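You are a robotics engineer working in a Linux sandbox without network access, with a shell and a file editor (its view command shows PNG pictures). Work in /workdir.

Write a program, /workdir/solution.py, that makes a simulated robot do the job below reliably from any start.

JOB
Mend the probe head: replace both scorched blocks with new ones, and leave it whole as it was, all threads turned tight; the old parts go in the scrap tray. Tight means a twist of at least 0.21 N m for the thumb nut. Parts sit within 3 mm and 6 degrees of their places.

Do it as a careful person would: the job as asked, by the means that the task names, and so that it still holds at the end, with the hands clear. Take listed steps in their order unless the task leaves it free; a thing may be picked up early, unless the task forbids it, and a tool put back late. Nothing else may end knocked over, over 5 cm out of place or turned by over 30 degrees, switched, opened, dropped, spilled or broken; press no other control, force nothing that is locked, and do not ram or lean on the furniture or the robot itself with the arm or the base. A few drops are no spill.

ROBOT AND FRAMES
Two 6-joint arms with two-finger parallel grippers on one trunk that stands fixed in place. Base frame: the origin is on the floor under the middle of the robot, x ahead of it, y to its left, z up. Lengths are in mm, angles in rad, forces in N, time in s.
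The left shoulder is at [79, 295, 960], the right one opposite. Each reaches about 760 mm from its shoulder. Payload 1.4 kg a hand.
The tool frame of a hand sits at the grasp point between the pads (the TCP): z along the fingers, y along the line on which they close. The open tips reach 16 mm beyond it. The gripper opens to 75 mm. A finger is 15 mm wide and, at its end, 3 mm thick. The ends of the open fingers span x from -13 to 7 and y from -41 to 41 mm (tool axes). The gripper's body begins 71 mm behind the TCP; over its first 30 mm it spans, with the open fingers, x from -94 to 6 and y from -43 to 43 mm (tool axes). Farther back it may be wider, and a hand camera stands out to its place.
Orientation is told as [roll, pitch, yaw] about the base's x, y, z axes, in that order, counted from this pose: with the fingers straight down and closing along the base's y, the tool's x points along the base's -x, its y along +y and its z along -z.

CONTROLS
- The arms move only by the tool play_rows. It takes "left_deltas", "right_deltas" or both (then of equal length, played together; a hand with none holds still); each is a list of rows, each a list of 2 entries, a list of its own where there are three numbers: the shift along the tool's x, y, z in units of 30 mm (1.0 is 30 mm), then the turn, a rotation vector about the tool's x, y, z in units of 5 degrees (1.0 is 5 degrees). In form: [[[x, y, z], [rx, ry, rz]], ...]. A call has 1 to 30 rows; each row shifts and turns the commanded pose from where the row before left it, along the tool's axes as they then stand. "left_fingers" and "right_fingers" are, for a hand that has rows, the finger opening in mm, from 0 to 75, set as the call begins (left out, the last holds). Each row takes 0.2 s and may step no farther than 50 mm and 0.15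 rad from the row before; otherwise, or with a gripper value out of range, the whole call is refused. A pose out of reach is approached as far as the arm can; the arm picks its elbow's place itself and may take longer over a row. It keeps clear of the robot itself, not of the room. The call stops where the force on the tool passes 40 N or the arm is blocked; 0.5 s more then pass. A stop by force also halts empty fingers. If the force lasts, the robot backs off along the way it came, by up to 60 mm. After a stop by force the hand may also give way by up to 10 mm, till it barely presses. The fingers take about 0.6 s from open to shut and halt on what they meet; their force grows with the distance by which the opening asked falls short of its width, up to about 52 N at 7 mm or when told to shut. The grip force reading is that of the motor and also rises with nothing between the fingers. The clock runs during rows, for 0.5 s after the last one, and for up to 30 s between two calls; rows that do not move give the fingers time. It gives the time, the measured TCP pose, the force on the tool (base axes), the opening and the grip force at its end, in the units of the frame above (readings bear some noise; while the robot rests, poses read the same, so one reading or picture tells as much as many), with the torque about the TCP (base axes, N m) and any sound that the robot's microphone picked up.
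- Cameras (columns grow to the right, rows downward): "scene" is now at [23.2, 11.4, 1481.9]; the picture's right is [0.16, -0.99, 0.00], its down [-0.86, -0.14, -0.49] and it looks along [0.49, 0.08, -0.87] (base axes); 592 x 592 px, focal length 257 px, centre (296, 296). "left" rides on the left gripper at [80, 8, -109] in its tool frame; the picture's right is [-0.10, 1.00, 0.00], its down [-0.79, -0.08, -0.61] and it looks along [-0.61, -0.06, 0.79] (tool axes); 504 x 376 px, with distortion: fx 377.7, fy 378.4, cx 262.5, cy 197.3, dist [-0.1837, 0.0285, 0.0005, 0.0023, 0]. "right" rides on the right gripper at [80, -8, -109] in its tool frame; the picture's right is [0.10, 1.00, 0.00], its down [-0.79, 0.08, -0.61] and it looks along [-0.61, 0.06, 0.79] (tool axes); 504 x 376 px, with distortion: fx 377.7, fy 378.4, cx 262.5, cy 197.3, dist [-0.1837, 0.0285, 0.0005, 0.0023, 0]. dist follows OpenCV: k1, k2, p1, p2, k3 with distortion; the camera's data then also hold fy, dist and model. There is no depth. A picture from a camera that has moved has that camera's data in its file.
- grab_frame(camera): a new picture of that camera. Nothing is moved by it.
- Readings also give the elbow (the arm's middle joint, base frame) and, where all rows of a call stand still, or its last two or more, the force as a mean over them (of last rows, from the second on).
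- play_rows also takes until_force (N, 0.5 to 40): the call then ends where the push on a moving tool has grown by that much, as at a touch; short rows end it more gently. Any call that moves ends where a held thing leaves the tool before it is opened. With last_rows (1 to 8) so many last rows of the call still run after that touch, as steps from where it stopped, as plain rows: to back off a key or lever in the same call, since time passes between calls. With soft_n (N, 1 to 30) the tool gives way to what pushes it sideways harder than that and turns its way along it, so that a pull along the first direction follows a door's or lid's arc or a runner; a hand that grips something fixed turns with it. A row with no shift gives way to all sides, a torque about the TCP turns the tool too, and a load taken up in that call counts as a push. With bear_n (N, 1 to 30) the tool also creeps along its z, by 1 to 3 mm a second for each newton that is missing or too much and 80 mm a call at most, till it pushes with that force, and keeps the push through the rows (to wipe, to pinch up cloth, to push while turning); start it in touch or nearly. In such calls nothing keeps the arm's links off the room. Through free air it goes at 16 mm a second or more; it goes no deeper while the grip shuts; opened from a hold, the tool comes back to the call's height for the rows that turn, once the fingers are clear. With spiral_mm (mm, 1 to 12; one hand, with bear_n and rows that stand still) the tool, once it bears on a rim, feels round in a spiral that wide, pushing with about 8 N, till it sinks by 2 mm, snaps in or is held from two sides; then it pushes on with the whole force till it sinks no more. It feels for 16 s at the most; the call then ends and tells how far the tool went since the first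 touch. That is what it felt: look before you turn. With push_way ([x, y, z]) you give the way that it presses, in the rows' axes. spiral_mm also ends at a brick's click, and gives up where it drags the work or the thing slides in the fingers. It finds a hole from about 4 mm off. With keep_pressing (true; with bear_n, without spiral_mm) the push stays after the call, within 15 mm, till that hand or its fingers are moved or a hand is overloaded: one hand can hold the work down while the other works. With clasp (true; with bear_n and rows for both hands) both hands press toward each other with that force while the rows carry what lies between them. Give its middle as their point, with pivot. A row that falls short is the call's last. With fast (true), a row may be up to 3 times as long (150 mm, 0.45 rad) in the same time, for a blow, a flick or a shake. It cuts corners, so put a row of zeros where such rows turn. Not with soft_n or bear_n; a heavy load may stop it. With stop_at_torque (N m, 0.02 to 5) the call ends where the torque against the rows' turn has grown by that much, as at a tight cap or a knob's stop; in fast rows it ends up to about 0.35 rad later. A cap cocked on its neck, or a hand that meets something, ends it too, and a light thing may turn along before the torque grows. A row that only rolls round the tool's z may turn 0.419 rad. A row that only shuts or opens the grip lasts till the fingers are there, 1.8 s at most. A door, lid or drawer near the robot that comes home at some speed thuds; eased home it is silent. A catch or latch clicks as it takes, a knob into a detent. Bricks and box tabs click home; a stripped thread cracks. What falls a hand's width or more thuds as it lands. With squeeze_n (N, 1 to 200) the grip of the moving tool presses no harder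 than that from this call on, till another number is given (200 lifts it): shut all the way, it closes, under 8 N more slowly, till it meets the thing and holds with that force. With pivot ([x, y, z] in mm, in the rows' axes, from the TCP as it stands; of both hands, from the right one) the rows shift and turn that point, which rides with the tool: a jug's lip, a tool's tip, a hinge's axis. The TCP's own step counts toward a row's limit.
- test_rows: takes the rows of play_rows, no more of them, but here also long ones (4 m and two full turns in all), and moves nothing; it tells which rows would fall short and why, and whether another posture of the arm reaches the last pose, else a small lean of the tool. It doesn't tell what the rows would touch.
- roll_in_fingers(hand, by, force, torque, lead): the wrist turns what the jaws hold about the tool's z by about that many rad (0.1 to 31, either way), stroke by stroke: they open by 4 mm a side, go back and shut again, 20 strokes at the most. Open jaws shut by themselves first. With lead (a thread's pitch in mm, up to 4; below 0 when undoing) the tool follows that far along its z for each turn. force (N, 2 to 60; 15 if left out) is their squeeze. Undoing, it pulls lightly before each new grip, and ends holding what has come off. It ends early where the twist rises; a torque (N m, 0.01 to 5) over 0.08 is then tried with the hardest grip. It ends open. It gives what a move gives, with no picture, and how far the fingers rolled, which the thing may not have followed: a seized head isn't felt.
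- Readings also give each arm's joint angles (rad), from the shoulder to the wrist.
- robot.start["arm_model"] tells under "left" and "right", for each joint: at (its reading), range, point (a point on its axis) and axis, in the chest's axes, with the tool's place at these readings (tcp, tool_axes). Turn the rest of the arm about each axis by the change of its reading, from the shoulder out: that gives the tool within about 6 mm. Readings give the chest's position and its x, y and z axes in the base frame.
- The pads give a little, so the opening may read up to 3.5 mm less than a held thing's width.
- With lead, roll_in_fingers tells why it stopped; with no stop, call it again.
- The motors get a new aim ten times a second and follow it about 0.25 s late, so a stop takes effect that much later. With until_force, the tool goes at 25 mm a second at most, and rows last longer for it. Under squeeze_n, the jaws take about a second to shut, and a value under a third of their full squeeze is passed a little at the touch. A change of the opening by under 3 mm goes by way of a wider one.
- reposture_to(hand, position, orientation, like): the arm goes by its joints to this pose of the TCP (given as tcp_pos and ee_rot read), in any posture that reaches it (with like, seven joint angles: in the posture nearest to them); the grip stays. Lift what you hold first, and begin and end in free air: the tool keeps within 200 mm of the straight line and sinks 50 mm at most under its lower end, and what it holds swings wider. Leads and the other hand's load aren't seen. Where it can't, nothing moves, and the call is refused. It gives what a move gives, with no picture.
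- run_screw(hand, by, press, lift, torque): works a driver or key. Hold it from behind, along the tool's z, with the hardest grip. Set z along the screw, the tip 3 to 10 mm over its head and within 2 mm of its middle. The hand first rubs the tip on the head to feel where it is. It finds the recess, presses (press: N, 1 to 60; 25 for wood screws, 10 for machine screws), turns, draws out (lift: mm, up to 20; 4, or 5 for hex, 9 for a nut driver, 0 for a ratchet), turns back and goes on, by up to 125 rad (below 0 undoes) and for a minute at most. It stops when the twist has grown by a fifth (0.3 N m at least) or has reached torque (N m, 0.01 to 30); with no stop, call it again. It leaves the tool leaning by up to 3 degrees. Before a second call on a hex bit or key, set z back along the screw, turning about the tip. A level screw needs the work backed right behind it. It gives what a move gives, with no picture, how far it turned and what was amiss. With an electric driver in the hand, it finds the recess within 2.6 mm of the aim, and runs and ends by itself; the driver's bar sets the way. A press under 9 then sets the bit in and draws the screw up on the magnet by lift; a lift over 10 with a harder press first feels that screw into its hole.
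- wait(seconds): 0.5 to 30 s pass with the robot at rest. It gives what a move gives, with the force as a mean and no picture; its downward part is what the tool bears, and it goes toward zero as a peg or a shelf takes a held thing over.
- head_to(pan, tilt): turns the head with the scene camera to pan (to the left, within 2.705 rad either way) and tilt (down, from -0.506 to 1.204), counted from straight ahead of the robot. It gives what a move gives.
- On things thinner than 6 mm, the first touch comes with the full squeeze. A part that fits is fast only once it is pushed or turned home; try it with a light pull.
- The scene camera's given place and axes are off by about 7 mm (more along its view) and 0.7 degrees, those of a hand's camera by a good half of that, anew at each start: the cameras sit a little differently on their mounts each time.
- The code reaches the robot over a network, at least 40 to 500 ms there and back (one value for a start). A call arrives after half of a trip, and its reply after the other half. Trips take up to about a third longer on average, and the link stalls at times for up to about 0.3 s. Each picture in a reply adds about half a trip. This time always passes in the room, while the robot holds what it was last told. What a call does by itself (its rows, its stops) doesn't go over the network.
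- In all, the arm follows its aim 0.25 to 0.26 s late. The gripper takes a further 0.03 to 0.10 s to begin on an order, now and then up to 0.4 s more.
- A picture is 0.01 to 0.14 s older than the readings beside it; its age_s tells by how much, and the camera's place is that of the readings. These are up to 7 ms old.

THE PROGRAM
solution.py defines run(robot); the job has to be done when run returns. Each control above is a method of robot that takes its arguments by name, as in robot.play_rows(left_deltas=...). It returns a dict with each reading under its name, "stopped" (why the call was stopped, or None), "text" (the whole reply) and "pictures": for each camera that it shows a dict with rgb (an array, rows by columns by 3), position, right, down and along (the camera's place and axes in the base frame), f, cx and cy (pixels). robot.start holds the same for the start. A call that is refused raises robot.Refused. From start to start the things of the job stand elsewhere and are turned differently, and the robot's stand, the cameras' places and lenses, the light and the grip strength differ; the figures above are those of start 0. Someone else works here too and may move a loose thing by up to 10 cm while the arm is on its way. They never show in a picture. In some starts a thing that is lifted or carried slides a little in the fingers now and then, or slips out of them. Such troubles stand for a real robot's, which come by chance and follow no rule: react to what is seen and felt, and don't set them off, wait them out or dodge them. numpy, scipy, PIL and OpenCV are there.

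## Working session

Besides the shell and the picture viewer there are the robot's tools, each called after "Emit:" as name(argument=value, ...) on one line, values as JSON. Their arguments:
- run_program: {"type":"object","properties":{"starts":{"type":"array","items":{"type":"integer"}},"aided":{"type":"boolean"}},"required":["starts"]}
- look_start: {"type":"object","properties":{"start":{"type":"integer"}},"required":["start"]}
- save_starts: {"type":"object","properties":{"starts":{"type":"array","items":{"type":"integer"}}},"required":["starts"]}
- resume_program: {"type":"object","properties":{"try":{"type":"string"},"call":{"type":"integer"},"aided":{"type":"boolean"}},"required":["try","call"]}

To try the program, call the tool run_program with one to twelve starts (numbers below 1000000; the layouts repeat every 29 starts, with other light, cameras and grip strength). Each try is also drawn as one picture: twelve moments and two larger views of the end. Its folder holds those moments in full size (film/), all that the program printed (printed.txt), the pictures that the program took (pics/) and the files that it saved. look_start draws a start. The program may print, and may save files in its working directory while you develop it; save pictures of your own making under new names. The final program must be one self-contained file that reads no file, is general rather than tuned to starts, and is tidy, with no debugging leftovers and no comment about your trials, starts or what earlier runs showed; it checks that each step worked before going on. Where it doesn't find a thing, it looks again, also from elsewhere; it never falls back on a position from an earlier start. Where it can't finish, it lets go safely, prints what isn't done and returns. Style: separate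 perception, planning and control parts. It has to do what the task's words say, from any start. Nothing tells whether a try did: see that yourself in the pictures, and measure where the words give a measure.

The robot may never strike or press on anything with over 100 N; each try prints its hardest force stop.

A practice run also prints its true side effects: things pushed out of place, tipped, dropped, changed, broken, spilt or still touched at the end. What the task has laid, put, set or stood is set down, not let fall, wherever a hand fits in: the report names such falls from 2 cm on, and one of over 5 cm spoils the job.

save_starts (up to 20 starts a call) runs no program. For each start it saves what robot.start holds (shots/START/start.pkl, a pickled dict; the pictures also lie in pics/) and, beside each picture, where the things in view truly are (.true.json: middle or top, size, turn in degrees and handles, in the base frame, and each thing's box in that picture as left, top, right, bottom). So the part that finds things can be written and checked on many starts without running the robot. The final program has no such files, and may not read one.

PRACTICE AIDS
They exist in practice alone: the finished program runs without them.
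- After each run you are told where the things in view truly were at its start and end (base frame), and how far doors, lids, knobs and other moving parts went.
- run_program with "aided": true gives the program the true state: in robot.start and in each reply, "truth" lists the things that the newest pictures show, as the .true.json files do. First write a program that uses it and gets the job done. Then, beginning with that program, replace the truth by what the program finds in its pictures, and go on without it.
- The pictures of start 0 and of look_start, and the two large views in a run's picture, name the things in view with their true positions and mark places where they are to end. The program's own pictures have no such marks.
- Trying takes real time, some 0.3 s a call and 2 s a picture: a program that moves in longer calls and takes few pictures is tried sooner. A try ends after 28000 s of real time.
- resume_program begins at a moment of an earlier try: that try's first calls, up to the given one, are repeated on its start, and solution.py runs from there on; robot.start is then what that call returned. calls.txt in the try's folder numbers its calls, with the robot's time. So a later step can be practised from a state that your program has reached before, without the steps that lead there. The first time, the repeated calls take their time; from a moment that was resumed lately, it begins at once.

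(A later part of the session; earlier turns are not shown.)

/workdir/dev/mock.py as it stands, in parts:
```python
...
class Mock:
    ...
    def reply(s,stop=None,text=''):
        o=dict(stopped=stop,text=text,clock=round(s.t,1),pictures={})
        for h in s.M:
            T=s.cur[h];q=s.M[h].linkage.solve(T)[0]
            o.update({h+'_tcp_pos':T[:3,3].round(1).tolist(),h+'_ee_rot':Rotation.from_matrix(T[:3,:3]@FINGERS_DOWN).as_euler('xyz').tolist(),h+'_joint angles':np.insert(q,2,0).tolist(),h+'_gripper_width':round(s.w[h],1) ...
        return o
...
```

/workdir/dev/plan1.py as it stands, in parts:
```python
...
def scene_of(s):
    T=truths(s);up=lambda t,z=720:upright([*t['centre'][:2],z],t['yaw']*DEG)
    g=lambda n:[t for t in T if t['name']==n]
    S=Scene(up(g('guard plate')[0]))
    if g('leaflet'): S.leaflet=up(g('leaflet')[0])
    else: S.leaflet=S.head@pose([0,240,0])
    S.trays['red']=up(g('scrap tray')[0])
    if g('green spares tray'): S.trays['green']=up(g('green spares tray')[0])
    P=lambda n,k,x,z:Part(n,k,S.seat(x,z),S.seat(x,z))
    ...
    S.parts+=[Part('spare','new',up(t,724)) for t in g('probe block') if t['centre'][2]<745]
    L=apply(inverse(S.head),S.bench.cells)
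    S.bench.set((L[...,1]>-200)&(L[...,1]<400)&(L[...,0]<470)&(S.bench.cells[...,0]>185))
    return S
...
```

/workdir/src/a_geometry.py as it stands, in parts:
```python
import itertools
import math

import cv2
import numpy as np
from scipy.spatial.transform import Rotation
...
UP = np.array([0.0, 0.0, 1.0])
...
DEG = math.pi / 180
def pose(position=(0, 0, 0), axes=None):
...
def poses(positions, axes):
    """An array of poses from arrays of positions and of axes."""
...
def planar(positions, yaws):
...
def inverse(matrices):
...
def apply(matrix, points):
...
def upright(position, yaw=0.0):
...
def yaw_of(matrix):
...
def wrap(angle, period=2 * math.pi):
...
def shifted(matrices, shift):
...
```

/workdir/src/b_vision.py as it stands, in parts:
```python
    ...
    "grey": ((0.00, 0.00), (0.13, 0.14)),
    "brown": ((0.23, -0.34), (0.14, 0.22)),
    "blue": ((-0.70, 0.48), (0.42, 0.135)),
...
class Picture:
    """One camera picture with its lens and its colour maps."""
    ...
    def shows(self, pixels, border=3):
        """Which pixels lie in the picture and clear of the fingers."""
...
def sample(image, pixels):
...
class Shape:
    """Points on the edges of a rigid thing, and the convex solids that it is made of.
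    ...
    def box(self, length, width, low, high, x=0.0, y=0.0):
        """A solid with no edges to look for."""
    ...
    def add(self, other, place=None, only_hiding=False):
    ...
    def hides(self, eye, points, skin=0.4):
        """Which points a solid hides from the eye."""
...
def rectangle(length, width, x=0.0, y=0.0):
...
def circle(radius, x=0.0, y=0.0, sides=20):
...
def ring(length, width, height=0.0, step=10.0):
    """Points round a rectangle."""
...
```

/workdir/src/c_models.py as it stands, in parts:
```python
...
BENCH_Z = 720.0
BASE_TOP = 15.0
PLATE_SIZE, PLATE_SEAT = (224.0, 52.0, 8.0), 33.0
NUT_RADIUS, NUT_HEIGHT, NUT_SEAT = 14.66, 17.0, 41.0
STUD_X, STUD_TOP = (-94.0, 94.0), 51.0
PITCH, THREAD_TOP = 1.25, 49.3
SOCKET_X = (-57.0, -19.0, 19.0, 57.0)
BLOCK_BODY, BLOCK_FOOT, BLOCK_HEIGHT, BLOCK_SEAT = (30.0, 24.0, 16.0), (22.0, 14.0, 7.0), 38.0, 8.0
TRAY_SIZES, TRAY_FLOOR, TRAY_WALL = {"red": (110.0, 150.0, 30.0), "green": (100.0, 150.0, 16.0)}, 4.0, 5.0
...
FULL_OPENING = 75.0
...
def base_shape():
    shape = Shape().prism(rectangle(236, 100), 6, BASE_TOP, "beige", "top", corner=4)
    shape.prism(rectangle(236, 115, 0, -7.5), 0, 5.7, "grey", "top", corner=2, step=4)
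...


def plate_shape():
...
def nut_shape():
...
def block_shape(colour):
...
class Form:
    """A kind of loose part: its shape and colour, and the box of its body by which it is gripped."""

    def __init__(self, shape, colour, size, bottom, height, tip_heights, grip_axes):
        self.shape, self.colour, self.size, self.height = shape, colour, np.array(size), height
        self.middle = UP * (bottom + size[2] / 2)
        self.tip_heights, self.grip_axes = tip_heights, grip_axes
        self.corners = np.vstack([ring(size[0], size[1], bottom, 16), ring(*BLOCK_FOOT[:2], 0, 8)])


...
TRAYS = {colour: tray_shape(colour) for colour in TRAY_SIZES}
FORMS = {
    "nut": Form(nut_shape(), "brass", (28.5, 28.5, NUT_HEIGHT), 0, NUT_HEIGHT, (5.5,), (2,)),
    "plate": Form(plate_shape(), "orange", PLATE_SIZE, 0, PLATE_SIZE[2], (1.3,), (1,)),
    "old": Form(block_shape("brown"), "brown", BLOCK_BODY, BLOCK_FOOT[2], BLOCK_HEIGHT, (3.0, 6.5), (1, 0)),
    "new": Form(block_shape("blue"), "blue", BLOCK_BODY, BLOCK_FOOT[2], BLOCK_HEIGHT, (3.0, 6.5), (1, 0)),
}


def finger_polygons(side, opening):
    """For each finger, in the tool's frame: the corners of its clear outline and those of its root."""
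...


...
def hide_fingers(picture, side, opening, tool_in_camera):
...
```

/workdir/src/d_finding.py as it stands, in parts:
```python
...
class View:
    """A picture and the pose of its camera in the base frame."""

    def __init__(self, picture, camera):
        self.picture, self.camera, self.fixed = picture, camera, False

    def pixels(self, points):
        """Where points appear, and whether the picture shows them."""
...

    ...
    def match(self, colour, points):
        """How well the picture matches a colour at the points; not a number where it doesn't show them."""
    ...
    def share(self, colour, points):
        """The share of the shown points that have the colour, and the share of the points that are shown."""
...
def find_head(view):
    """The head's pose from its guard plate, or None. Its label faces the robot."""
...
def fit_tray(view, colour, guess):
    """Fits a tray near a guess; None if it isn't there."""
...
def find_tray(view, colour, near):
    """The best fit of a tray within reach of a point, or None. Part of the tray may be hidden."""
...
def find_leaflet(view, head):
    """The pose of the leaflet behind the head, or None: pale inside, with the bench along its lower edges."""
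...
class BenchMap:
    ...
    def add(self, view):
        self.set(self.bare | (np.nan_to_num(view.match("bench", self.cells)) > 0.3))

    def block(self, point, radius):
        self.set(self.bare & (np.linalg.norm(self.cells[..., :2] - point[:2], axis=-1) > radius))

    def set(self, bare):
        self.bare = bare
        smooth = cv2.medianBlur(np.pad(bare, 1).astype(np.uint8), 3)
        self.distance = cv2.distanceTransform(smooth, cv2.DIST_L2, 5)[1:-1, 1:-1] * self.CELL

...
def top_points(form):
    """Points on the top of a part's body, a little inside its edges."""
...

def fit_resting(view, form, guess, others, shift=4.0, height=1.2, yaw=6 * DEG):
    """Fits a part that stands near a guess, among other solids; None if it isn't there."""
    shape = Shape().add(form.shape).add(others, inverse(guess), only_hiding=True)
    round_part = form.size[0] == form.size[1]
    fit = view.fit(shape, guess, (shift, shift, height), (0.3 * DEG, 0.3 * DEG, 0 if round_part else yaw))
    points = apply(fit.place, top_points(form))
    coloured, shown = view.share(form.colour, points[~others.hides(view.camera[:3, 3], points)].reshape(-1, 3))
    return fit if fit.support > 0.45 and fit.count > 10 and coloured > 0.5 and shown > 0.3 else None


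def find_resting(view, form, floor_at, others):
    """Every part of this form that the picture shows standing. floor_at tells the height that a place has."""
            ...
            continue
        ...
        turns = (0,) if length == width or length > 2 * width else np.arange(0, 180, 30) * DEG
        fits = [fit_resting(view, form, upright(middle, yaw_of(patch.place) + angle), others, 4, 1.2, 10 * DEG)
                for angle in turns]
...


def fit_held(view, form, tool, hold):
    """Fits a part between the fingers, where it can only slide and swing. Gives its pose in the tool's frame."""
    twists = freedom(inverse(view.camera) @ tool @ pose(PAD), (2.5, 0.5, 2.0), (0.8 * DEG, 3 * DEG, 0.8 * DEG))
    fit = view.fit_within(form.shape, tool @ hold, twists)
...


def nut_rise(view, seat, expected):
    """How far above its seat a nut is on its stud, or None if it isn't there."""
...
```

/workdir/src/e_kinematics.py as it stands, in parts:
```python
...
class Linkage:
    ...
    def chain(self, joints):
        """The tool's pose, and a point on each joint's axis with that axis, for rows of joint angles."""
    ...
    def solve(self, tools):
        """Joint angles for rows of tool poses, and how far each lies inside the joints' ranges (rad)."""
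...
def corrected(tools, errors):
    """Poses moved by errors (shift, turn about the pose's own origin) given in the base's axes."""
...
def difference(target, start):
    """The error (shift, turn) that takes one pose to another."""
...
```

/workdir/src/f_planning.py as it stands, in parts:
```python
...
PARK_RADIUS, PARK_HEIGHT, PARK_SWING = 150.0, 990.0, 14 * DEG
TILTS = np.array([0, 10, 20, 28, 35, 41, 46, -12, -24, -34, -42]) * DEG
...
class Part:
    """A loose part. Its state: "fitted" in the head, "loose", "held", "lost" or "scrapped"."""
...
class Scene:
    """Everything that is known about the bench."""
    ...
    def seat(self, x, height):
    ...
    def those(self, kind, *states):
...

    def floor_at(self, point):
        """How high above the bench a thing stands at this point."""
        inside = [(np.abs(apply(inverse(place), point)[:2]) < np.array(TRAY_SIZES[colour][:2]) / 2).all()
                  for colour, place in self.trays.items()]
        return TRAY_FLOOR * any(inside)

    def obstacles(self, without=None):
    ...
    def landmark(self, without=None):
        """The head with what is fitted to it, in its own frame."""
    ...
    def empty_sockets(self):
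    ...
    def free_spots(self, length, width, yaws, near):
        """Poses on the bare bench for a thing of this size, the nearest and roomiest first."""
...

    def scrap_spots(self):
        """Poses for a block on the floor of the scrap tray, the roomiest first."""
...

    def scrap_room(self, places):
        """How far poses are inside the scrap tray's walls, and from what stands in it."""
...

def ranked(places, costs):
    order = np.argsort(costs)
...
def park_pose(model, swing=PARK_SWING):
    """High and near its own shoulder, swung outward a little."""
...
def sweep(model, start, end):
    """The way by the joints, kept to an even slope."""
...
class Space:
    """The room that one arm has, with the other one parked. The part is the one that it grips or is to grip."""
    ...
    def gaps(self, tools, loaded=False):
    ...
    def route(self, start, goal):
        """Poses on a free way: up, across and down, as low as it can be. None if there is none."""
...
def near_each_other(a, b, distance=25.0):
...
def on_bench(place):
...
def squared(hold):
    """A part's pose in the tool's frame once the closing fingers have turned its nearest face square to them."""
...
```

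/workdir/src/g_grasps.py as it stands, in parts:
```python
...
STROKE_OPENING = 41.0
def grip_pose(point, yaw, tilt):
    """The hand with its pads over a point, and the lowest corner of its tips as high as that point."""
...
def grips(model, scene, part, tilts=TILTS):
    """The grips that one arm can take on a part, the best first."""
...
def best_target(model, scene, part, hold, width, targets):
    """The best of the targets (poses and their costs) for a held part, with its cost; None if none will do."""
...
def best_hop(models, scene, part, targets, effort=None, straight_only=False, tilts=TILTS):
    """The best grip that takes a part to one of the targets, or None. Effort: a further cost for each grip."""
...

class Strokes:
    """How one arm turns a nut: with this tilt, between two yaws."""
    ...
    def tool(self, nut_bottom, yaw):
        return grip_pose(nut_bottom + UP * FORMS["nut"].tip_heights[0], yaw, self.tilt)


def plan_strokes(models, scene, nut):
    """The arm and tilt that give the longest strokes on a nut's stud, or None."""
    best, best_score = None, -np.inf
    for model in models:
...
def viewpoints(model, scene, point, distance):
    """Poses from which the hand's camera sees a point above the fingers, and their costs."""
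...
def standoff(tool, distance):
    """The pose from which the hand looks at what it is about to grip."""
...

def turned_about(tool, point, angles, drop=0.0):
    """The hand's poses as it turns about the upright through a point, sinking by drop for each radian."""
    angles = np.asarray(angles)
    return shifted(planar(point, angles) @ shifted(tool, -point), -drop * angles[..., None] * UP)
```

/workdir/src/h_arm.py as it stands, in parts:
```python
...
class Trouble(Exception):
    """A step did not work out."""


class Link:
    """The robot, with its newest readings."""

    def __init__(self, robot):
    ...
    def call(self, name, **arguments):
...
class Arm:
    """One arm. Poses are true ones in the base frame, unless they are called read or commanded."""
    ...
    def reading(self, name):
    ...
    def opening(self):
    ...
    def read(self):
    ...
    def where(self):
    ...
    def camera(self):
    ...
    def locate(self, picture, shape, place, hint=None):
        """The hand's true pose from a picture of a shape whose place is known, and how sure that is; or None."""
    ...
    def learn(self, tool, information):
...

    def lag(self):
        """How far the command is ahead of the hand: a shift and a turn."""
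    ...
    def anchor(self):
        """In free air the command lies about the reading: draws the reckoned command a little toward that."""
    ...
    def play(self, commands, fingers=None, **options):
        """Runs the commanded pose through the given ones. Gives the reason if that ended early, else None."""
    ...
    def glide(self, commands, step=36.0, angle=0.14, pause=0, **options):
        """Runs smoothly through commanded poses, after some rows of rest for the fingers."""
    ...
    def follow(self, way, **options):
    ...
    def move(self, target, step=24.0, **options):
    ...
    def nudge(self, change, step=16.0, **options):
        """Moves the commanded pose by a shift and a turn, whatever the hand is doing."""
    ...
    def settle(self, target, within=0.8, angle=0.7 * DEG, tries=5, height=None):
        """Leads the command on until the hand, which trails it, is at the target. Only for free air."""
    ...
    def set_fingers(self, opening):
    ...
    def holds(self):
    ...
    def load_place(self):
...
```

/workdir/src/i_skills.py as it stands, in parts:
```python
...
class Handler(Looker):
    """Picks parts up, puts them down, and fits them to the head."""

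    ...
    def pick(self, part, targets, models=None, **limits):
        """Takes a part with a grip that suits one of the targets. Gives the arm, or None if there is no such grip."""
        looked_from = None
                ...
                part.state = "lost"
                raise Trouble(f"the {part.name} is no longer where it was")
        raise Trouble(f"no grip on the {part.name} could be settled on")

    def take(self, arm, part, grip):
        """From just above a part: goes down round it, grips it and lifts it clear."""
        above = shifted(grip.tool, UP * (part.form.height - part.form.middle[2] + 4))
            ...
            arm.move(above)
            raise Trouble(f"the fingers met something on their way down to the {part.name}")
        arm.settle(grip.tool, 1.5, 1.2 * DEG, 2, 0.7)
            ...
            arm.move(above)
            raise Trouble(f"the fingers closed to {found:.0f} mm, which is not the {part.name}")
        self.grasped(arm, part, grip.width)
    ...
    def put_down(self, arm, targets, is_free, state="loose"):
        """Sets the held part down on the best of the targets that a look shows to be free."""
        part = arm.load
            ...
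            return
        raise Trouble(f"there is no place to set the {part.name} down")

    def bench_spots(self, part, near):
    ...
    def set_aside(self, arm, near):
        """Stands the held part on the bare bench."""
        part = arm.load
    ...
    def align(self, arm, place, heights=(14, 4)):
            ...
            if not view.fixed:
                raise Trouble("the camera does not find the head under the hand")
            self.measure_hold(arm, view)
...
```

View /workdir/v/a.png

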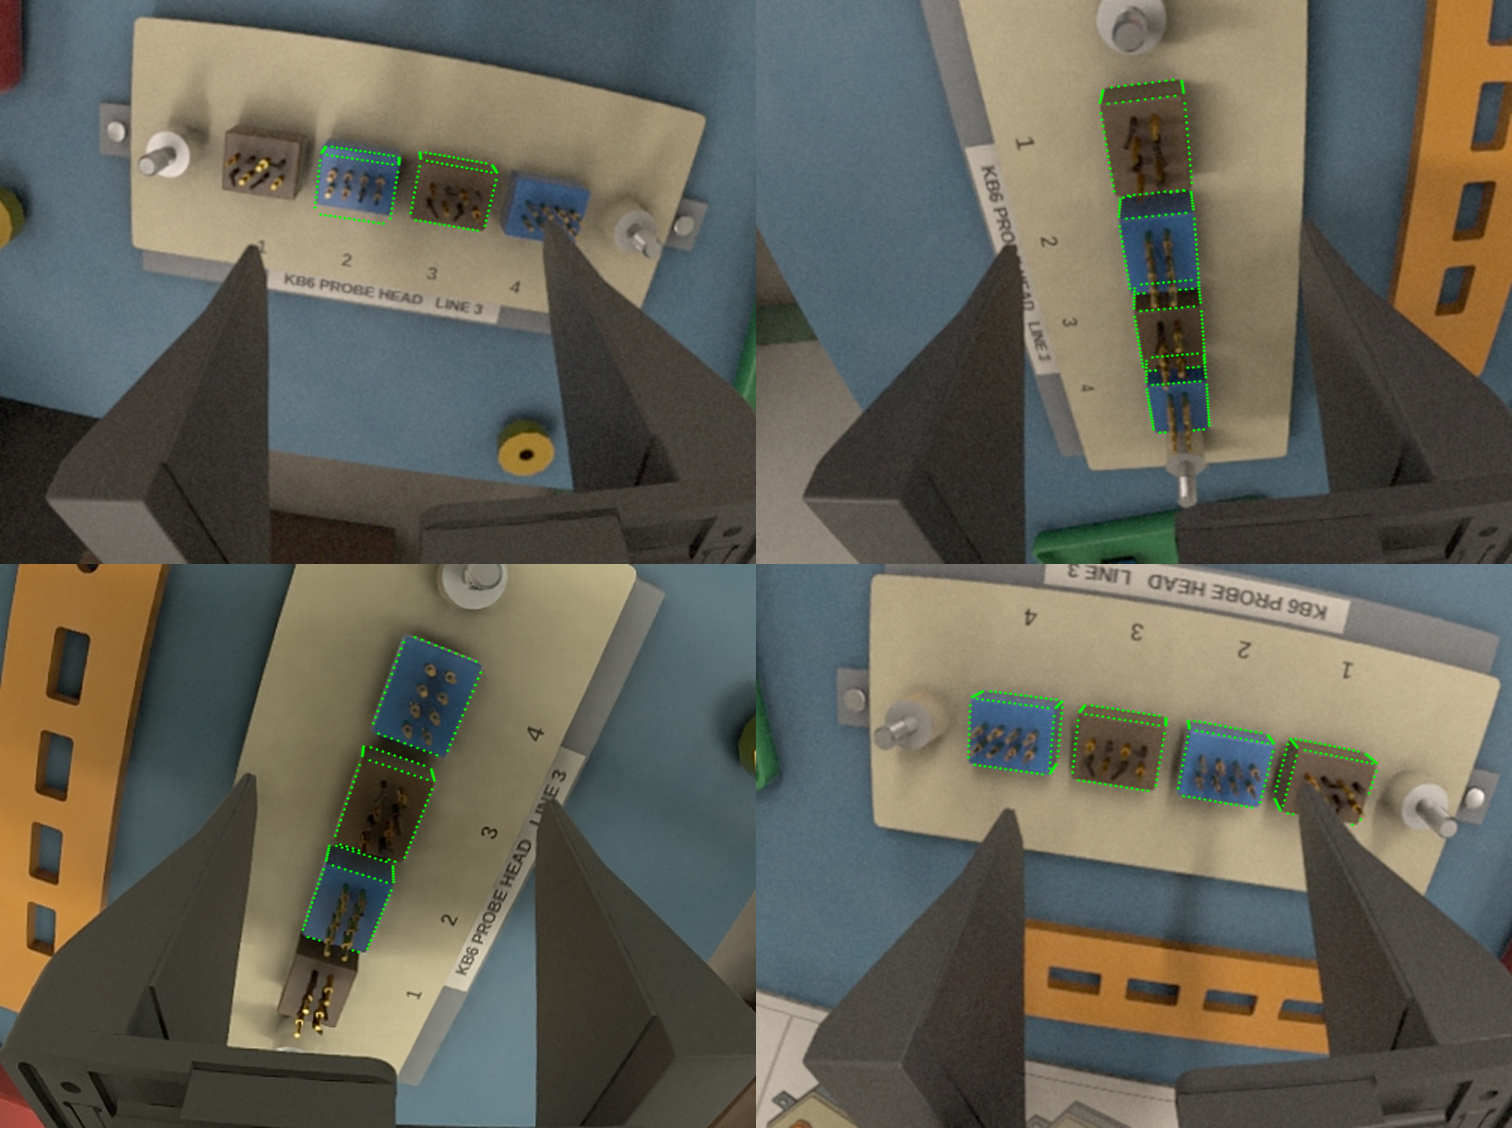

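```bash
cd /workdir && cat > dev/a_tmp.py <<'E'
from truths import *
L=pickle.load(open('/workdir/runs/013_start0/log.pkl','rb'));N=pickle.load(open('/workdir/runs/013_start0/notes.pkl','rb'))
for n in (131,133,136,139):
    k=N[n];o=L[k['i']][2];pic=Picture(o['pictures'][k['side']]);hide_fingers(pic,k['side'],k['opening'],k['tic']);v=View(pic,k['camera'])
    S=Scene(k['head'])
    print(n,pic.balance)
    for x in SOCKET_X+(None,):
        pts=apply(S.seat(x,8),top_points(FORMS['new'])) if x else apply(S.head,ring(200,80,15))
        px,sh=v.pixels(pts);px=px[sh]
        print('   ',x,np.median(sample(pic.chroma,px),0),np.std(sample(pic.chroma,px),0),np.median(sample(pic.smooth,px).mean(1)))
E
cd dev && python a_tmp.py
```

```text
131 (array([ 0.12, -0.08]), 67.92341613769531)
    -57.0 [ 0.07 -0.12] [0.05 0.13] 64.8958
    -19.0 [-0.41  0.43] [0.14 0.06] 72.75513
    19.0 [ 0.15 -0.25] [0.03 0.04] 36.33173
    57.0 [-0.58  0.47] [0.17 0.17] 51.95259
    None [-0.  -0.2] [0.02 0.06] 113.25185
133 (array([ 0.11, -0.07]), 64.97478485107422)
    -57.0 [ 0.17 -0.27] [0.02 0.09] 42.80139
    -19.0 [-0.67  0.51] [0.15 0.12] 48.689007
    19.0 [ 0.19 -0.32] [0.02 0.11] 30.365505
    57.0 [-0.53  0.45] [0.21 0.17] 46.42666
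    None [ 0.02 -0.23] [0.01 0.03] 105.855774
136 (array([ 0.09, -0.15]), 55.15504837036133)
    -57.0 [ 0.09 -0.14] [0.07 0.17] 63.78589
    -19.0 [-0.46  0.44] [0.22 0.26] 40.397034
    19.0 [ 0.19 -0.42] [0.03 0.08] 20.044758
    57.0 [-0.67  0.49] [0.06 0.02] 37.728996
    None [ 0.   -0.21] [0.02 0.06] 94.28299
139 (array([ 0.09, -0.07]), 67.49053955078125)
    -57.0 [ 0.16 -0.22] [0.04 0.12] 57.383217
    -19.0 [-0.57  0.49] [0.1  0.05] 75.869
    19.0 [ 0.19 -0.27] [0.03 0.06] 47.51667
    57.0 [-0.63  0.5 ] [0.19 0.16] 65.92148
    None [ 0.03 -0.22] [0.02 0.05] 125.89612
```

```bash
cd /workdir && mkdir -p old && mv src/i_skills.py src/j_job.py old/ && python - <<'E'
import re
def sub(f,a,b):
    s=open(f).read();assert s.count(a)==1,(f,a,s.count(a));open(f,'w').write(s.replace(a,b))
sub('src/a_geometry.py','import itertools\nimport math\n','import itertools\nimport math\nfrom collections import Counter\nfrom functools import partial\n')
sub('src/b_vision.py','"brown": ((0.23, -0.34), (0.14, 0.22)),','"brown": ((0.17, -0.27), (0.14, 0.24)),')
sub('src/c_models.py','(30.0, 24.0, 16.0), (22.0','(30.0, 24.0, 15.2), (22.0')
sub('src/c_models.py','''    """A kind of loose part: its shape and colour, and the box of its body by which it is gripped."""

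    def __init__(self, shape, colour, size, bottom, height, tip_heights, grip_axes):
''','''    """A kind of loose part: its shape and colour, and the box of its body by which it is gripped.

    On the way down to its seat it is clear of everything at the height hover, and begins to enter at the height rim.
    """

    def __init__(self, shape, colour, size, bottom, height, tip_heights, grip_axes, hover, rim):
''')
sub('src/c_models.py','self.tip_heights, self.grip_axes = tip_heights, grip_axes','self.tip_heights, self.grip_axes, self.hover, self.rim = tip_heights, grip_axes, hover, rim')
s=open('src/c_models.py').read();a=s.index('FORMS = {');b=s.index('def finger_polygons')
open('src/c_models.py','w').write(s[:a]+'''FORMS = {
    "nut": Form(nut_shape(), "brass", (28.5, 28.5, NUT_HEIGHT), 0, NUT_HEIGHT, (5.5,), (2,), 24, STUD_TOP - NUT_SEAT),
    "plate": Form(plate_shape(), "orange", PLATE_SIZE, 0, PLATE_SIZE[2], (1.3,), (1,), 32, STUD_TOP - PLATE_SEAT),
    **{kind: Form(block_shape(colour), colour, BLOCK_BODY, BLOCK_FOOT[2], BLOCK_HEIGHT, (3.0, 6.5), (1, 0), 40,
                  BASE_TOP - BLOCK_SEAT) for kind, colour in (("old", "brown"), ("new", "blue"))},
}


'''+s[b:])
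sub('src/d_finding.py','''    """A picture and the pose of its camera in the base frame."""

    def __init__(self, picture, camera):
        self.picture, self.camera, self.fixed = picture, camera, False
''','''    """A picture and the poses of its camera and hand in the base frame. Fixed: the head in it gave those poses."""

    def __init__(self, picture, camera, tool=None, fixed=False):
        self.picture, self.camera, self.tool, self.fixed = picture, camera, tool, fixed
''')
sub('src/d_finding.py','''        self.set(self.bare | (np.nan_to_num(view.match("bench", self.cells)) > 0.3))

    def block(self, point, radius):
        self.set(self.bare & (np.linalg.norm(self.cells[..., :2] - point[:2], axis=-1) > radius))

    def set(self, bare):
        self.bare = bare
        smooth = cv2.medianBlur(np.pad(bare, 1).astype(np.uint8), 3)
''','''        self.bare |= np.nan_to_num(view.match("bench", self.cells)) > 0.3
        smooth = cv2.medianBlur(np.pad(self.bare, 1).astype(np.uint8), 3)
''')
sub('dev/plan1.py','''    S.bench.set((L[...,1]>-200)&(L[...,1]<400)&(L[...,0]<470)&(S.bench.cells[...,0]>185))''','''    class V: match=staticmethod(lambda c,p:1.0*((L[...,1]>-200)&(L[...,1]<400)&(L[...,0]<470)&(S.bench.cells[...,0]>185)))
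    S.bench.add(V)''')
sub('src/d_finding.py','''def fit_resting(view, form, guess, others, shift=4.0, height=1.2, yaw=6 * DEG):
    """Fits a part that stands near a guess, among other solids; None if it isn't there."""
    shape = Shape().add(form.shape).add(others, inverse(guess), only_hiding=True)
    round_part = form.size[0] == form.size[1]
    fit = view.fit(shape, guess, (shift, shift, height), (0.3 * DEG, 0.3 * DEG, 0 if round_part else yaw))
    points = apply(fit.place, top_points(form))
    coloured, shown = view.share(form.colour, points[~others.hides(view.camera[:3, 3], points)].reshape(-1, 3))
''','''def top_share(view, form, place, others):
    """The share of a part's top that has the form's colour, and the share of it that the picture shows."""
    points = apply(place, top_points(form))
    open_points = points[~others.hides(view.camera[:3, 3], points)]
    coloured, shown = view.share(form.colour, open_points)
    return coloured, shown * len(open_points) / len(points)


def fit_resting(view, form, guess, others, shift=4.0, yaw=6 * DEG):
    """Fits a part that stands near a guess, among other solids; None if it isn't there."""
    shape = Shape().add(form.shape).add(others, inverse(guess), only_hiding=True)
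    round_part = form.size[0] == form.size[1]
    fit = view.fit(shape, guess, (shift, shift, 1.2 if view.fixed else 3.0),
                   (0.3 * DEG, 0.3 * DEG, 0 if round_part else yaw))
    coloured, shown = top_share(view, form, fit.place, others)
''')
sub('src/d_finding.py','others, 4, 1.2, 10 * DEG)','others, yaw=10 * DEG)')
sub('src/d_finding.py','''def fit_held(view, form, tool, hold):
    """Fits a part between the fingers, where it can only slide and swing. Gives its pose in the tool's frame."""
''','''def fit_held(view, form, hold):
    """Fits a part between the fingers, where it can only slide and swing. Gives its pose in the tool's frame."""
    tool = view.tool
''')
s=open('src/d_finding.py').read()
s+='''

def is_bare(view, points, others):
    """Whether the bench is bare at the points, as far as the view shows them."""
    bare, shown = view.share("bench", points[~others.hides(view.camera[:3, 3], points, -2)])
    return bare >= 0.7 or shown < 0.2


def kind_of_block(view, seat, others):
    """Whether a block in the head is a sound blue one or a scorched one; None if the view doesn't tell."""
    (blue, shown), (brown, _) = (top_share(view, FORMS[kind], seat, others) for kind in ("new", "old"))
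    if shown > 0.5 and max(blue, brown) > 0.4 and min(blue, brown) < 0.25:
        return "new" if blue > brown else "old"
    return None
'''
open('src/d_finding.py','w').write(s)
sub('src/f_planning.py','''    def floor_at(self, point):
        """How high above the bench a thing stands at this point."""
        inside = [(np.abs(apply(inverse(place), point)[:2]) < np.array(TRAY_SIZES[colour][:2]) / 2).all()
                  for colour, place in self.trays.items()]
        return TRAY_FLOOR * any(inside)
''','''    def tray_at(self, point):
        """The colour of the tray that a point lies in, or None."""
        return next((colour for colour, place in self.trays.items() if within(point, place, TRAY_SIZES[colour])), None)

    def floor_at(self, point):
        """How high above the bench a thing stands at this point."""
        if self.those("plate", "fitted") and within(point, self.head, PLATE_SIZE):
            return NUT_SEAT
        return BASE_TOP if within(point, self.head, BASE_SIZE) else TRAY_FLOOR if self.tray_at(point) else 0.0

    def move_tray(self, colour, place):
        """Gives a tray a new pose. If that is far from the old one, what stood in it has gone along."""
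        old = self.trays[colour]
        place = upright([*place[:2, 3], BENCH_Z], yaw_of(old) + wrap(yaw_of(place) - yaw_of(old), math.pi))
        for part in self.parts:
            if self.tray_at(part.place[:3, 3]) == colour and not near_each_other(old, place, 12):
                part.place = place @ inverse(old) @ part.place
        self.trays[colour] = place
''')
sub('src/f_planning.py','''    def scrap_spots(self):''','''    def bench_spots(self, part):
        """Poses on the bare bench for a part, near its seat or else near the head."""
        near = (self.head if part.seat is None else part.seat)[:3, 3]
        if part.kind == "plate":
            return self.free_spots(*PLATE_SIZE[:2], np.array([0, 15, -15, 35, -35, 60, -60, 90, -90]) * DEG, near)
        return self.free_spots(36, 36, np.arange(0, 360, 30) * DEG, near)

    def scrap_spots(self):''')
sub('src/f_planning.py','''def ranked(places, costs):''','''def within(point, place, size):
    return bool((np.abs(apply(inverse(place), point)[:2]) < np.array(size[:2]) / 2).all())


def ranked(places, costs):''')
sub('src/c_models.py','BASE_TOP = 15.0\n','BASE_SIZE, BASE_TOP = (236.0, 100.0), 15.0\n')
sub('src/c_models.py','rectangle(236, 100), 6','rectangle(*BASE_SIZE), 6')
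sub('src/g_grasps.py','''class Strokes:''','''def relay_spots(models, scene, part, targets, tilts):
    """Spots on the bench from which an arm can take a part on to one of the targets."""
    places, costs = (values[:3000] for values in scene.bench_spots(part))
    for target in targets[0][::max(1, len(targets[0]) // 12)]:
        arrived = Part(part.name, part.kind, target, target)
        choices = [(grip, model) for model in models for grip in grips(model, scene, arrived, tilts)]
        if choices and len(places):
            grip, model = min(choices, key=lambda choice: choice[0].cost)
            space, tool = Space(model, scene, grip.opening + 10, part), inverse(target) @ grip.tool
            turns = (0,) if part.kind == "plate" else (0, math.pi)
            costs = costs + np.min([space.costs(places @ upright([0, 0, 0], yaw) @ tool) for yaw in turns], axis=0)
            return ranked(places[np.isfinite(costs)], costs[np.isfinite(costs)])
    return places[:0], costs[:0]


class Strokes:''')
sub('src/g_grasps.py','''        return grip_pose(nut_bottom + UP * FORMS["nut"].tip_heights[0], yaw, self.tilt)
''','''        return grip_pose(nut_bottom + UP * FORMS["nut"].tip_heights[0], yaw, self.tilt)

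    def yaw(self, tool):
        middle = (self.low + self.high) / 2
        return middle + wrap(math.atan2(-tool[0, 1], tool[1, 1]) - middle)
''')
s=open('src/g_grasps.py').read();open('src/g_grasps.py','w').write(s[:s.index('\n\ndef turned_about')])
sub('src/h_arm.py','''    """A step did not work out."""
''','''    """A step did not work out."""


class NoWay(Trouble):
    """No free way to a pose was found, and nothing has moved."""
''')
sub('src/h_arm.py','''    def lag(self):''','''    def learn_height(self, change):
        self.learn(shifted(self.where(), UP * change), np.diag([0, 0, 0.5, 0, 0, 0]))

    def height(self):
        return self.where()[2, 3]

    def lag(self):''')
E
cat > src/i_looking.py <<'E'
# =============================================================================
# Control, part 2: going places and looking
# =============================================================================


class Looker:
    """The two arms and the head camera, with what they have found out about the bench."""

    def __init__(self, robot):
        self.link = Link(robot)
        self.arms = {side: Arm(self.link, side) for side in ("left", "right")}
        self.models = [arm.model for arm in self.arms.values()]
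        self.scene = None

    def draw_in(self, arm, swing=PARK_SWING):
        """Parks an arm before anything is known: straight back toward its shoulder, then round."""
        outward = arm.where()[:2, 3] - arm.model.linkage.shoulder[:2]
        now = math.atan2(outward[1], outward[0]) * math.copysign(1, arm.model.linkage.shoulder[1])
        back, parked = park_pose(arm.model, now), park_pose(arm.model, swing)
        way = np.concatenate([sweep(arm.model, arm.where(), back), sweep(arm.model, back, parked)])
        self.check(arm, arm.follow(way))
        arm.parked = swing == PARK_SWING

    def park(self, arm):
        if not arm.parked:
            self.go(arm, park_pose(arm.model))
            arm.parked = True

    def travel(self, arm, goal, fingers=None):
        for other in self.arms.values():
            if other is not arm:
                self.park(other)
        self.go(arm, goal, fingers)

    def go(self, arm, goal, fingers=None):
        space = Space(arm.model, self.scene, max(arm.opening(), fingers or 0), arm.load, arm.hold)
        way = space.route(arm.where(), goal)
        if way is None:
            raise NoWay(f"there is no free way for the {arm.side} hand")
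        self.check(arm, arm.follow(way, step=26 if arm.load else 36, fingers=fingers))

    def check(self, arm, stop=None):
        """Raises trouble if the load is gone or the last move was stopped."""
        if arm.load and not arm.holds():
            part, part.place, part.state = arm.load, arm.load_place(), "lost"
            arm.load = None
            raise Trouble(f"the {part.name} slipped out of the fingers")
        if stop:
            raise Trouble(f"the {arm.side} hand was stopped: {stop}")

    def overview(self, pan, tilt=1.0):
        """A view of the head camera, with the robot's own mount masked."""
        self.link.call("head_to", pan=float(pan), tilt=float(tilt))
        picture = self.link.picture("scene")
        view = View(picture, picture.given_pose)
        mask = np.zeros(picture.hidden.shape, np.uint8)
        cv2.fillPoly(mask, [view.pixels(ring(170, 830, 897) + [80, 0, 0])[0].astype(np.int32)], 1)
        picture.hidden = mask > 0
        return view

    def survey(self):
        """Finds the head, the trays, the leaflet and the bare bench, with the arms in two places if need be."""
        unread = []
        for swing, pan in ((PARK_SWING, 0.0), (-45 * DEG, 0.0), (-45 * DEG, -0.7), (-45 * DEG, 0.7),
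                           (PARK_SWING, -0.7), (PARK_SWING, 0.7)):
            for arm in self.arms.values():
                self.draw_in(arm, swing)
            unread.append(self.overview(pan))
            head = None if self.scene else find_head(unread[-1])
            if head is not None:
                self.scene = Scene(head)
            while self.scene and unread:
                self.read_overview(unread.pop())
            if self.scene and len(self.scene.trays) == 2 and self.scene.leaflet is not None:
                break
        for arm in self.arms.values():
            if not arm.parked:
                self.draw_in(arm)
        if self.scene is None or len(self.scene.trays) < 2:
            raise Trouble("the probe head or a tray is not to be seen")

    def read_overview(self, view):
        scene = self.scene
        scene.bench.add(view)
        for colour in sorted(TRAYS.keys() - scene.trays.keys()):
            fit = find_tray(view, colour, scene.head[:3, 3])
            if fit:
                scene.trays[colour] = on_bench(fit.place)
        if scene.leaflet is None:
            scene.leaflet = find_leaflet(view, scene.head)

    def look(self, arm, without=None, free=True):
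        """A view of a hand's camera. Where it shows the head, a hand in free air learns its true pose by it."""
        picture, scene = arm.picture(), self.scene
        self.check(arm)
        shape = scene.landmark(without)
        if arm.load:
            shape.add(arm.load.form.shape, inverse(scene.head) @ arm.load_place(), only_hiding=True)
        hint = None if arm.calibrated else find_head(View(picture, arm.camera()))
        found = arm.locate(picture, shape, scene.head, hint)
        if free:
            arm.anchor()
            if found:
                arm.learn(*found)
        tool = found[0] if found else arm.where()
        return View(picture, tool @ inverse(arm.tool_in_camera), tool, bool(found))

    def effort(self, side, tools):
        """A small cost for the way that a hand has to go."""
        arm = self.arms[side]
        joints = arm.model.linkage.solve(tools)[0]
        return 0.25 * np.abs(joints - arm.joints()).max(axis=-1) + 0.3 * arm.parked

    def view_pose(self, models, point, distance, unlike):
        """The best arm and pose from which to see a point, turned away from some earlier poses."""
        choices = []
        for model in models:
            tools, costs = viewpoints(model, self.scene, point, distance)
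            for other in unlike:
                costs = costs + np.maximum(1.6 - np.linalg.norm(tools[:, :3, :3] - other[:3, :3], axis=(1, 2)), 0) * 2
            costs = costs + self.effort(model.side, tools)
            choices.append((costs.min(), model.side, tools[costs.argmin()]))
        cost, side, tool = min(choices, key=lambda choice: choice[0])
        if not np.isfinite(cost):
            raise NoWay("no hand can get a view of that place")
        return self.arms[side], tool

    def calibrate(self, arm):
        """Lets a hand find itself by two pictures of the head, before it first goes near anything."""
        seen, fixes = [], 0
        while not arm.calibrated:
            if len(seen) == 5:
                raise Trouble(f"the {arm.side} camera does not find the head")
            point = self.scene.head[:3, 3] + UP * 30
            seen.append(self.view_pose([arm.model], point, 230 if fixes else 290, seen)[1])
            self.travel(arm, seen[-1], FULL_OPENING)
            fixes += self.look(arm).fixed
            arm.calibrated = fixes == 2

    def views_of(self, point, distance, count=3, without=None):
        """Goes and looks at a point from one side after another. Gives each view with its arm."""
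        seen = []
        for _ in range(count):
            try:
                arm = self.view_pose(self.models, point, distance, seen)[0]
                self.calibrate(arm)
                seen.append(self.view_pose([arm.model], point, distance, seen)[1])
                self.travel(arm, seen[-1], FULL_OPENING)
            except NoWay:
                continue
            yield arm, self.look(arm, without)

    def views_round(self, point, without=None):
        """Views of a point, and then of the places round it."""
        middle = np.r_[point[:2], BENCH_Z + 15]
        yield from self.views_of(middle, 260, 2, without)
        for offset in circle(120, sides=6):
            yield from self.views_of(middle + np.r_[offset, 0], 280, 1, without)

    def see_tray(self, colour, view):
        """Renews a tray's pose from a view. Tells whether the view shows it."""
        place = self.scene.trays[colour]
        fit = fit_tray(view, colour, place) or find_tray(view, colour, place[:3, 3])
        if fit:
            self.scene.move_tray(colour, fit.place)
        return bool(fit)

    def unknown_parts(self, kind, view, without=None):
        """Fits of the parts of a kind that a view shows, apart from those known to stand there."""
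        scene = self.scene
        known = [part.place[:2, 3] for part in scene.those(kind, "fitted", "loose", "scrapped") if part is not without]
        return [fit for fit in find_resting(view, FORMS[kind], scene.floor_at, scene.obstacles(without))
                if all(np.linalg.norm(fit.place[:2, 3] - point) > 15 for point in known)]

    def see_part(self, arm, part, view):
        """Renews the pose of a part that stands somewhere, also if it has been moved. Tells whether it is seen."""
        scene = self.scene
        if scene.tray_at(part.place[:3, 3]):
            self.see_tray(scene.tray_at(part.place[:3, 3]), view)
        guess = scene.standing(part.place)
        fit = fit_resting(view, part.form, guess, scene.obstacles(part)) or min(
            self.unknown_parts(part.kind, view, part), default=None,
            key=lambda each: np.linalg.norm(each.place[:2, 3] - guess[:2, 3]))
        if fit is None:
            return False
        yaw = yaw_of(guess) + wrap(yaw_of(fit.place) - yaw_of(guess), math.pi)
        part.place = scene.standing(upright(fit.place[:3, 3], yaw))
        part.state = "scrapped" if part.kind == "old" and scene.tray_at(part.place[:3, 3]) == "red" else "loose"
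        arm.learn_height(float(np.clip(part.place[2, 3] - fit.place[2, 3], -6, 6)))
        return True

    def is_seated(self, part, view):
        """Whether a view shows a part sitting in its seat."""
        fit = fit_resting(view, part.form, part.seat, self.scene.obstacles(part), 1.0, 2 * DEG)
        if fit is None or not view.fixed:
            return False
        miss = difference(fit.place, part.seat)
        return np.linalg.norm(miss[:2]) < 2.5 and abs(miss[2]) < 2.5 and abs(miss[5]) < 5 * DEG

    def search(self, part):
        """Looks for a part round the place where it last was."""
        for arm, view in self.views_round(part.place[:3, 3]):
            for colour in TRAYS:
                self.see_tray(colour, view)
            if part.seat is not None and part.kind != "old" and self.is_seated(part, view):
                part.place, part.state, part.secure = part.seat, "fitted", part.kind != "nut"
                return
            if self.see_part(arm, part, view):
                return
        raise Trouble(f"the {part.name} is not to be found")

    def search_tray(self, colour):
        if not any(self.see_tray(colour, view) for _, view in self.views_round(self.scene.trays[colour][:3, 3])):
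            raise Trouble(f"the {colour} tray is not to be found")
E
cat > src/j_handling.py <<'E'
# =============================================================================
# Control, part 3: handling the parts
# Targets are given as functions that tell poses and their costs, since each look may change them.
# =============================================================================

FITTING_TILTS = TILTS[np.abs(TILTS) < 30 * DEG]


class Handler(Looker):
    """Picks parts up, puts them down, and fits them to the head."""

    def pick(self, part, targets, models=None, **limits):
        """Takes a part with a grip that suits one of the targets. Gives the arm, or None if there is no such grip."""
        looked = None
        for _ in range(7):
            grip = best_hop(models or self.models, self.scene, part, targets(),
                            lambda each: self.effort(each.side, each.tool), **limits)
            if grip is None:
                return None
            arm = self.arms[grip.side]
            if not arm.calibrated:
                self.calibrate(arm)
            elif looked and looked.side == grip.side and near_each_other(looked.tool, grip.tool):
                self.take(arm, part, grip)
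                return arm
            else:
                self.travel(arm, standoff(grip.tool, 36), grip.opening)
                self.make_sure_of(arm, part)
                looked = grip
        raise Trouble(f"no grip on the {part.name} could be settled on")

    def make_sure_of(self, arm, part):
        view = self.look(arm, part)
        if part.state == "fitted":
            if not view.fixed:
                raise Trouble("the camera does not find the head under the hand")
        elif not self.see_part(arm, part, view):
            part.state = "lost"
            raise Trouble(f"the {part.name} is no longer where it was")

    def take(self, arm, part, grip):
        """From just above a part: goes down round it, grips it and lifts it clear."""
        above = shifted(grip.tool, UP * (part.form.height - part.form.middle[2] + 4))
        self.check(arm, arm.move(above, fingers=grip.opening))
        arm.settle(above, 1.2, 1.0 * DEG, 2, 3.0)
        stop = arm.nudge(UP * (grip.tool[2, 3] - arm.height() - 0.5), 9, until_force=14)
        if stop or arm.height() > grip.tool[2, 3] + 4:
            raise Trouble(f"the fingers met something on their way down to the {part.name}")
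        arm.settle(grip.tool, 1.5, 1.2 * DEG, 2, 0.7)
        arm.set_fingers(0)
        if not grip.width - 4.5 < arm.opening() < grip.width + 2.5:
            found = arm.opening()
            arm.set_fingers(grip.opening)
            raise Trouble(f"the fingers closed to {found:.0f} mm, which is not the {part.name}")
        height = 24 if part.state == "fitted" else 18
        self.grasped(arm, part, grip.width)
        self.check(arm, arm.nudge(UP * height, 8))
        if arm.lag()[2] > 7:
            raise Trouble(f"the {part.name} does not come up")

    def grasped(self, arm, part, width):
        hold = inverse(arm.where()) @ part.place
        hold[1, 3] -= apply(hold, part.form.middle)[1]
        arm.load, arm.hold, arm.width = part, squared(hold), width
        part.state, part.secure = "held", False

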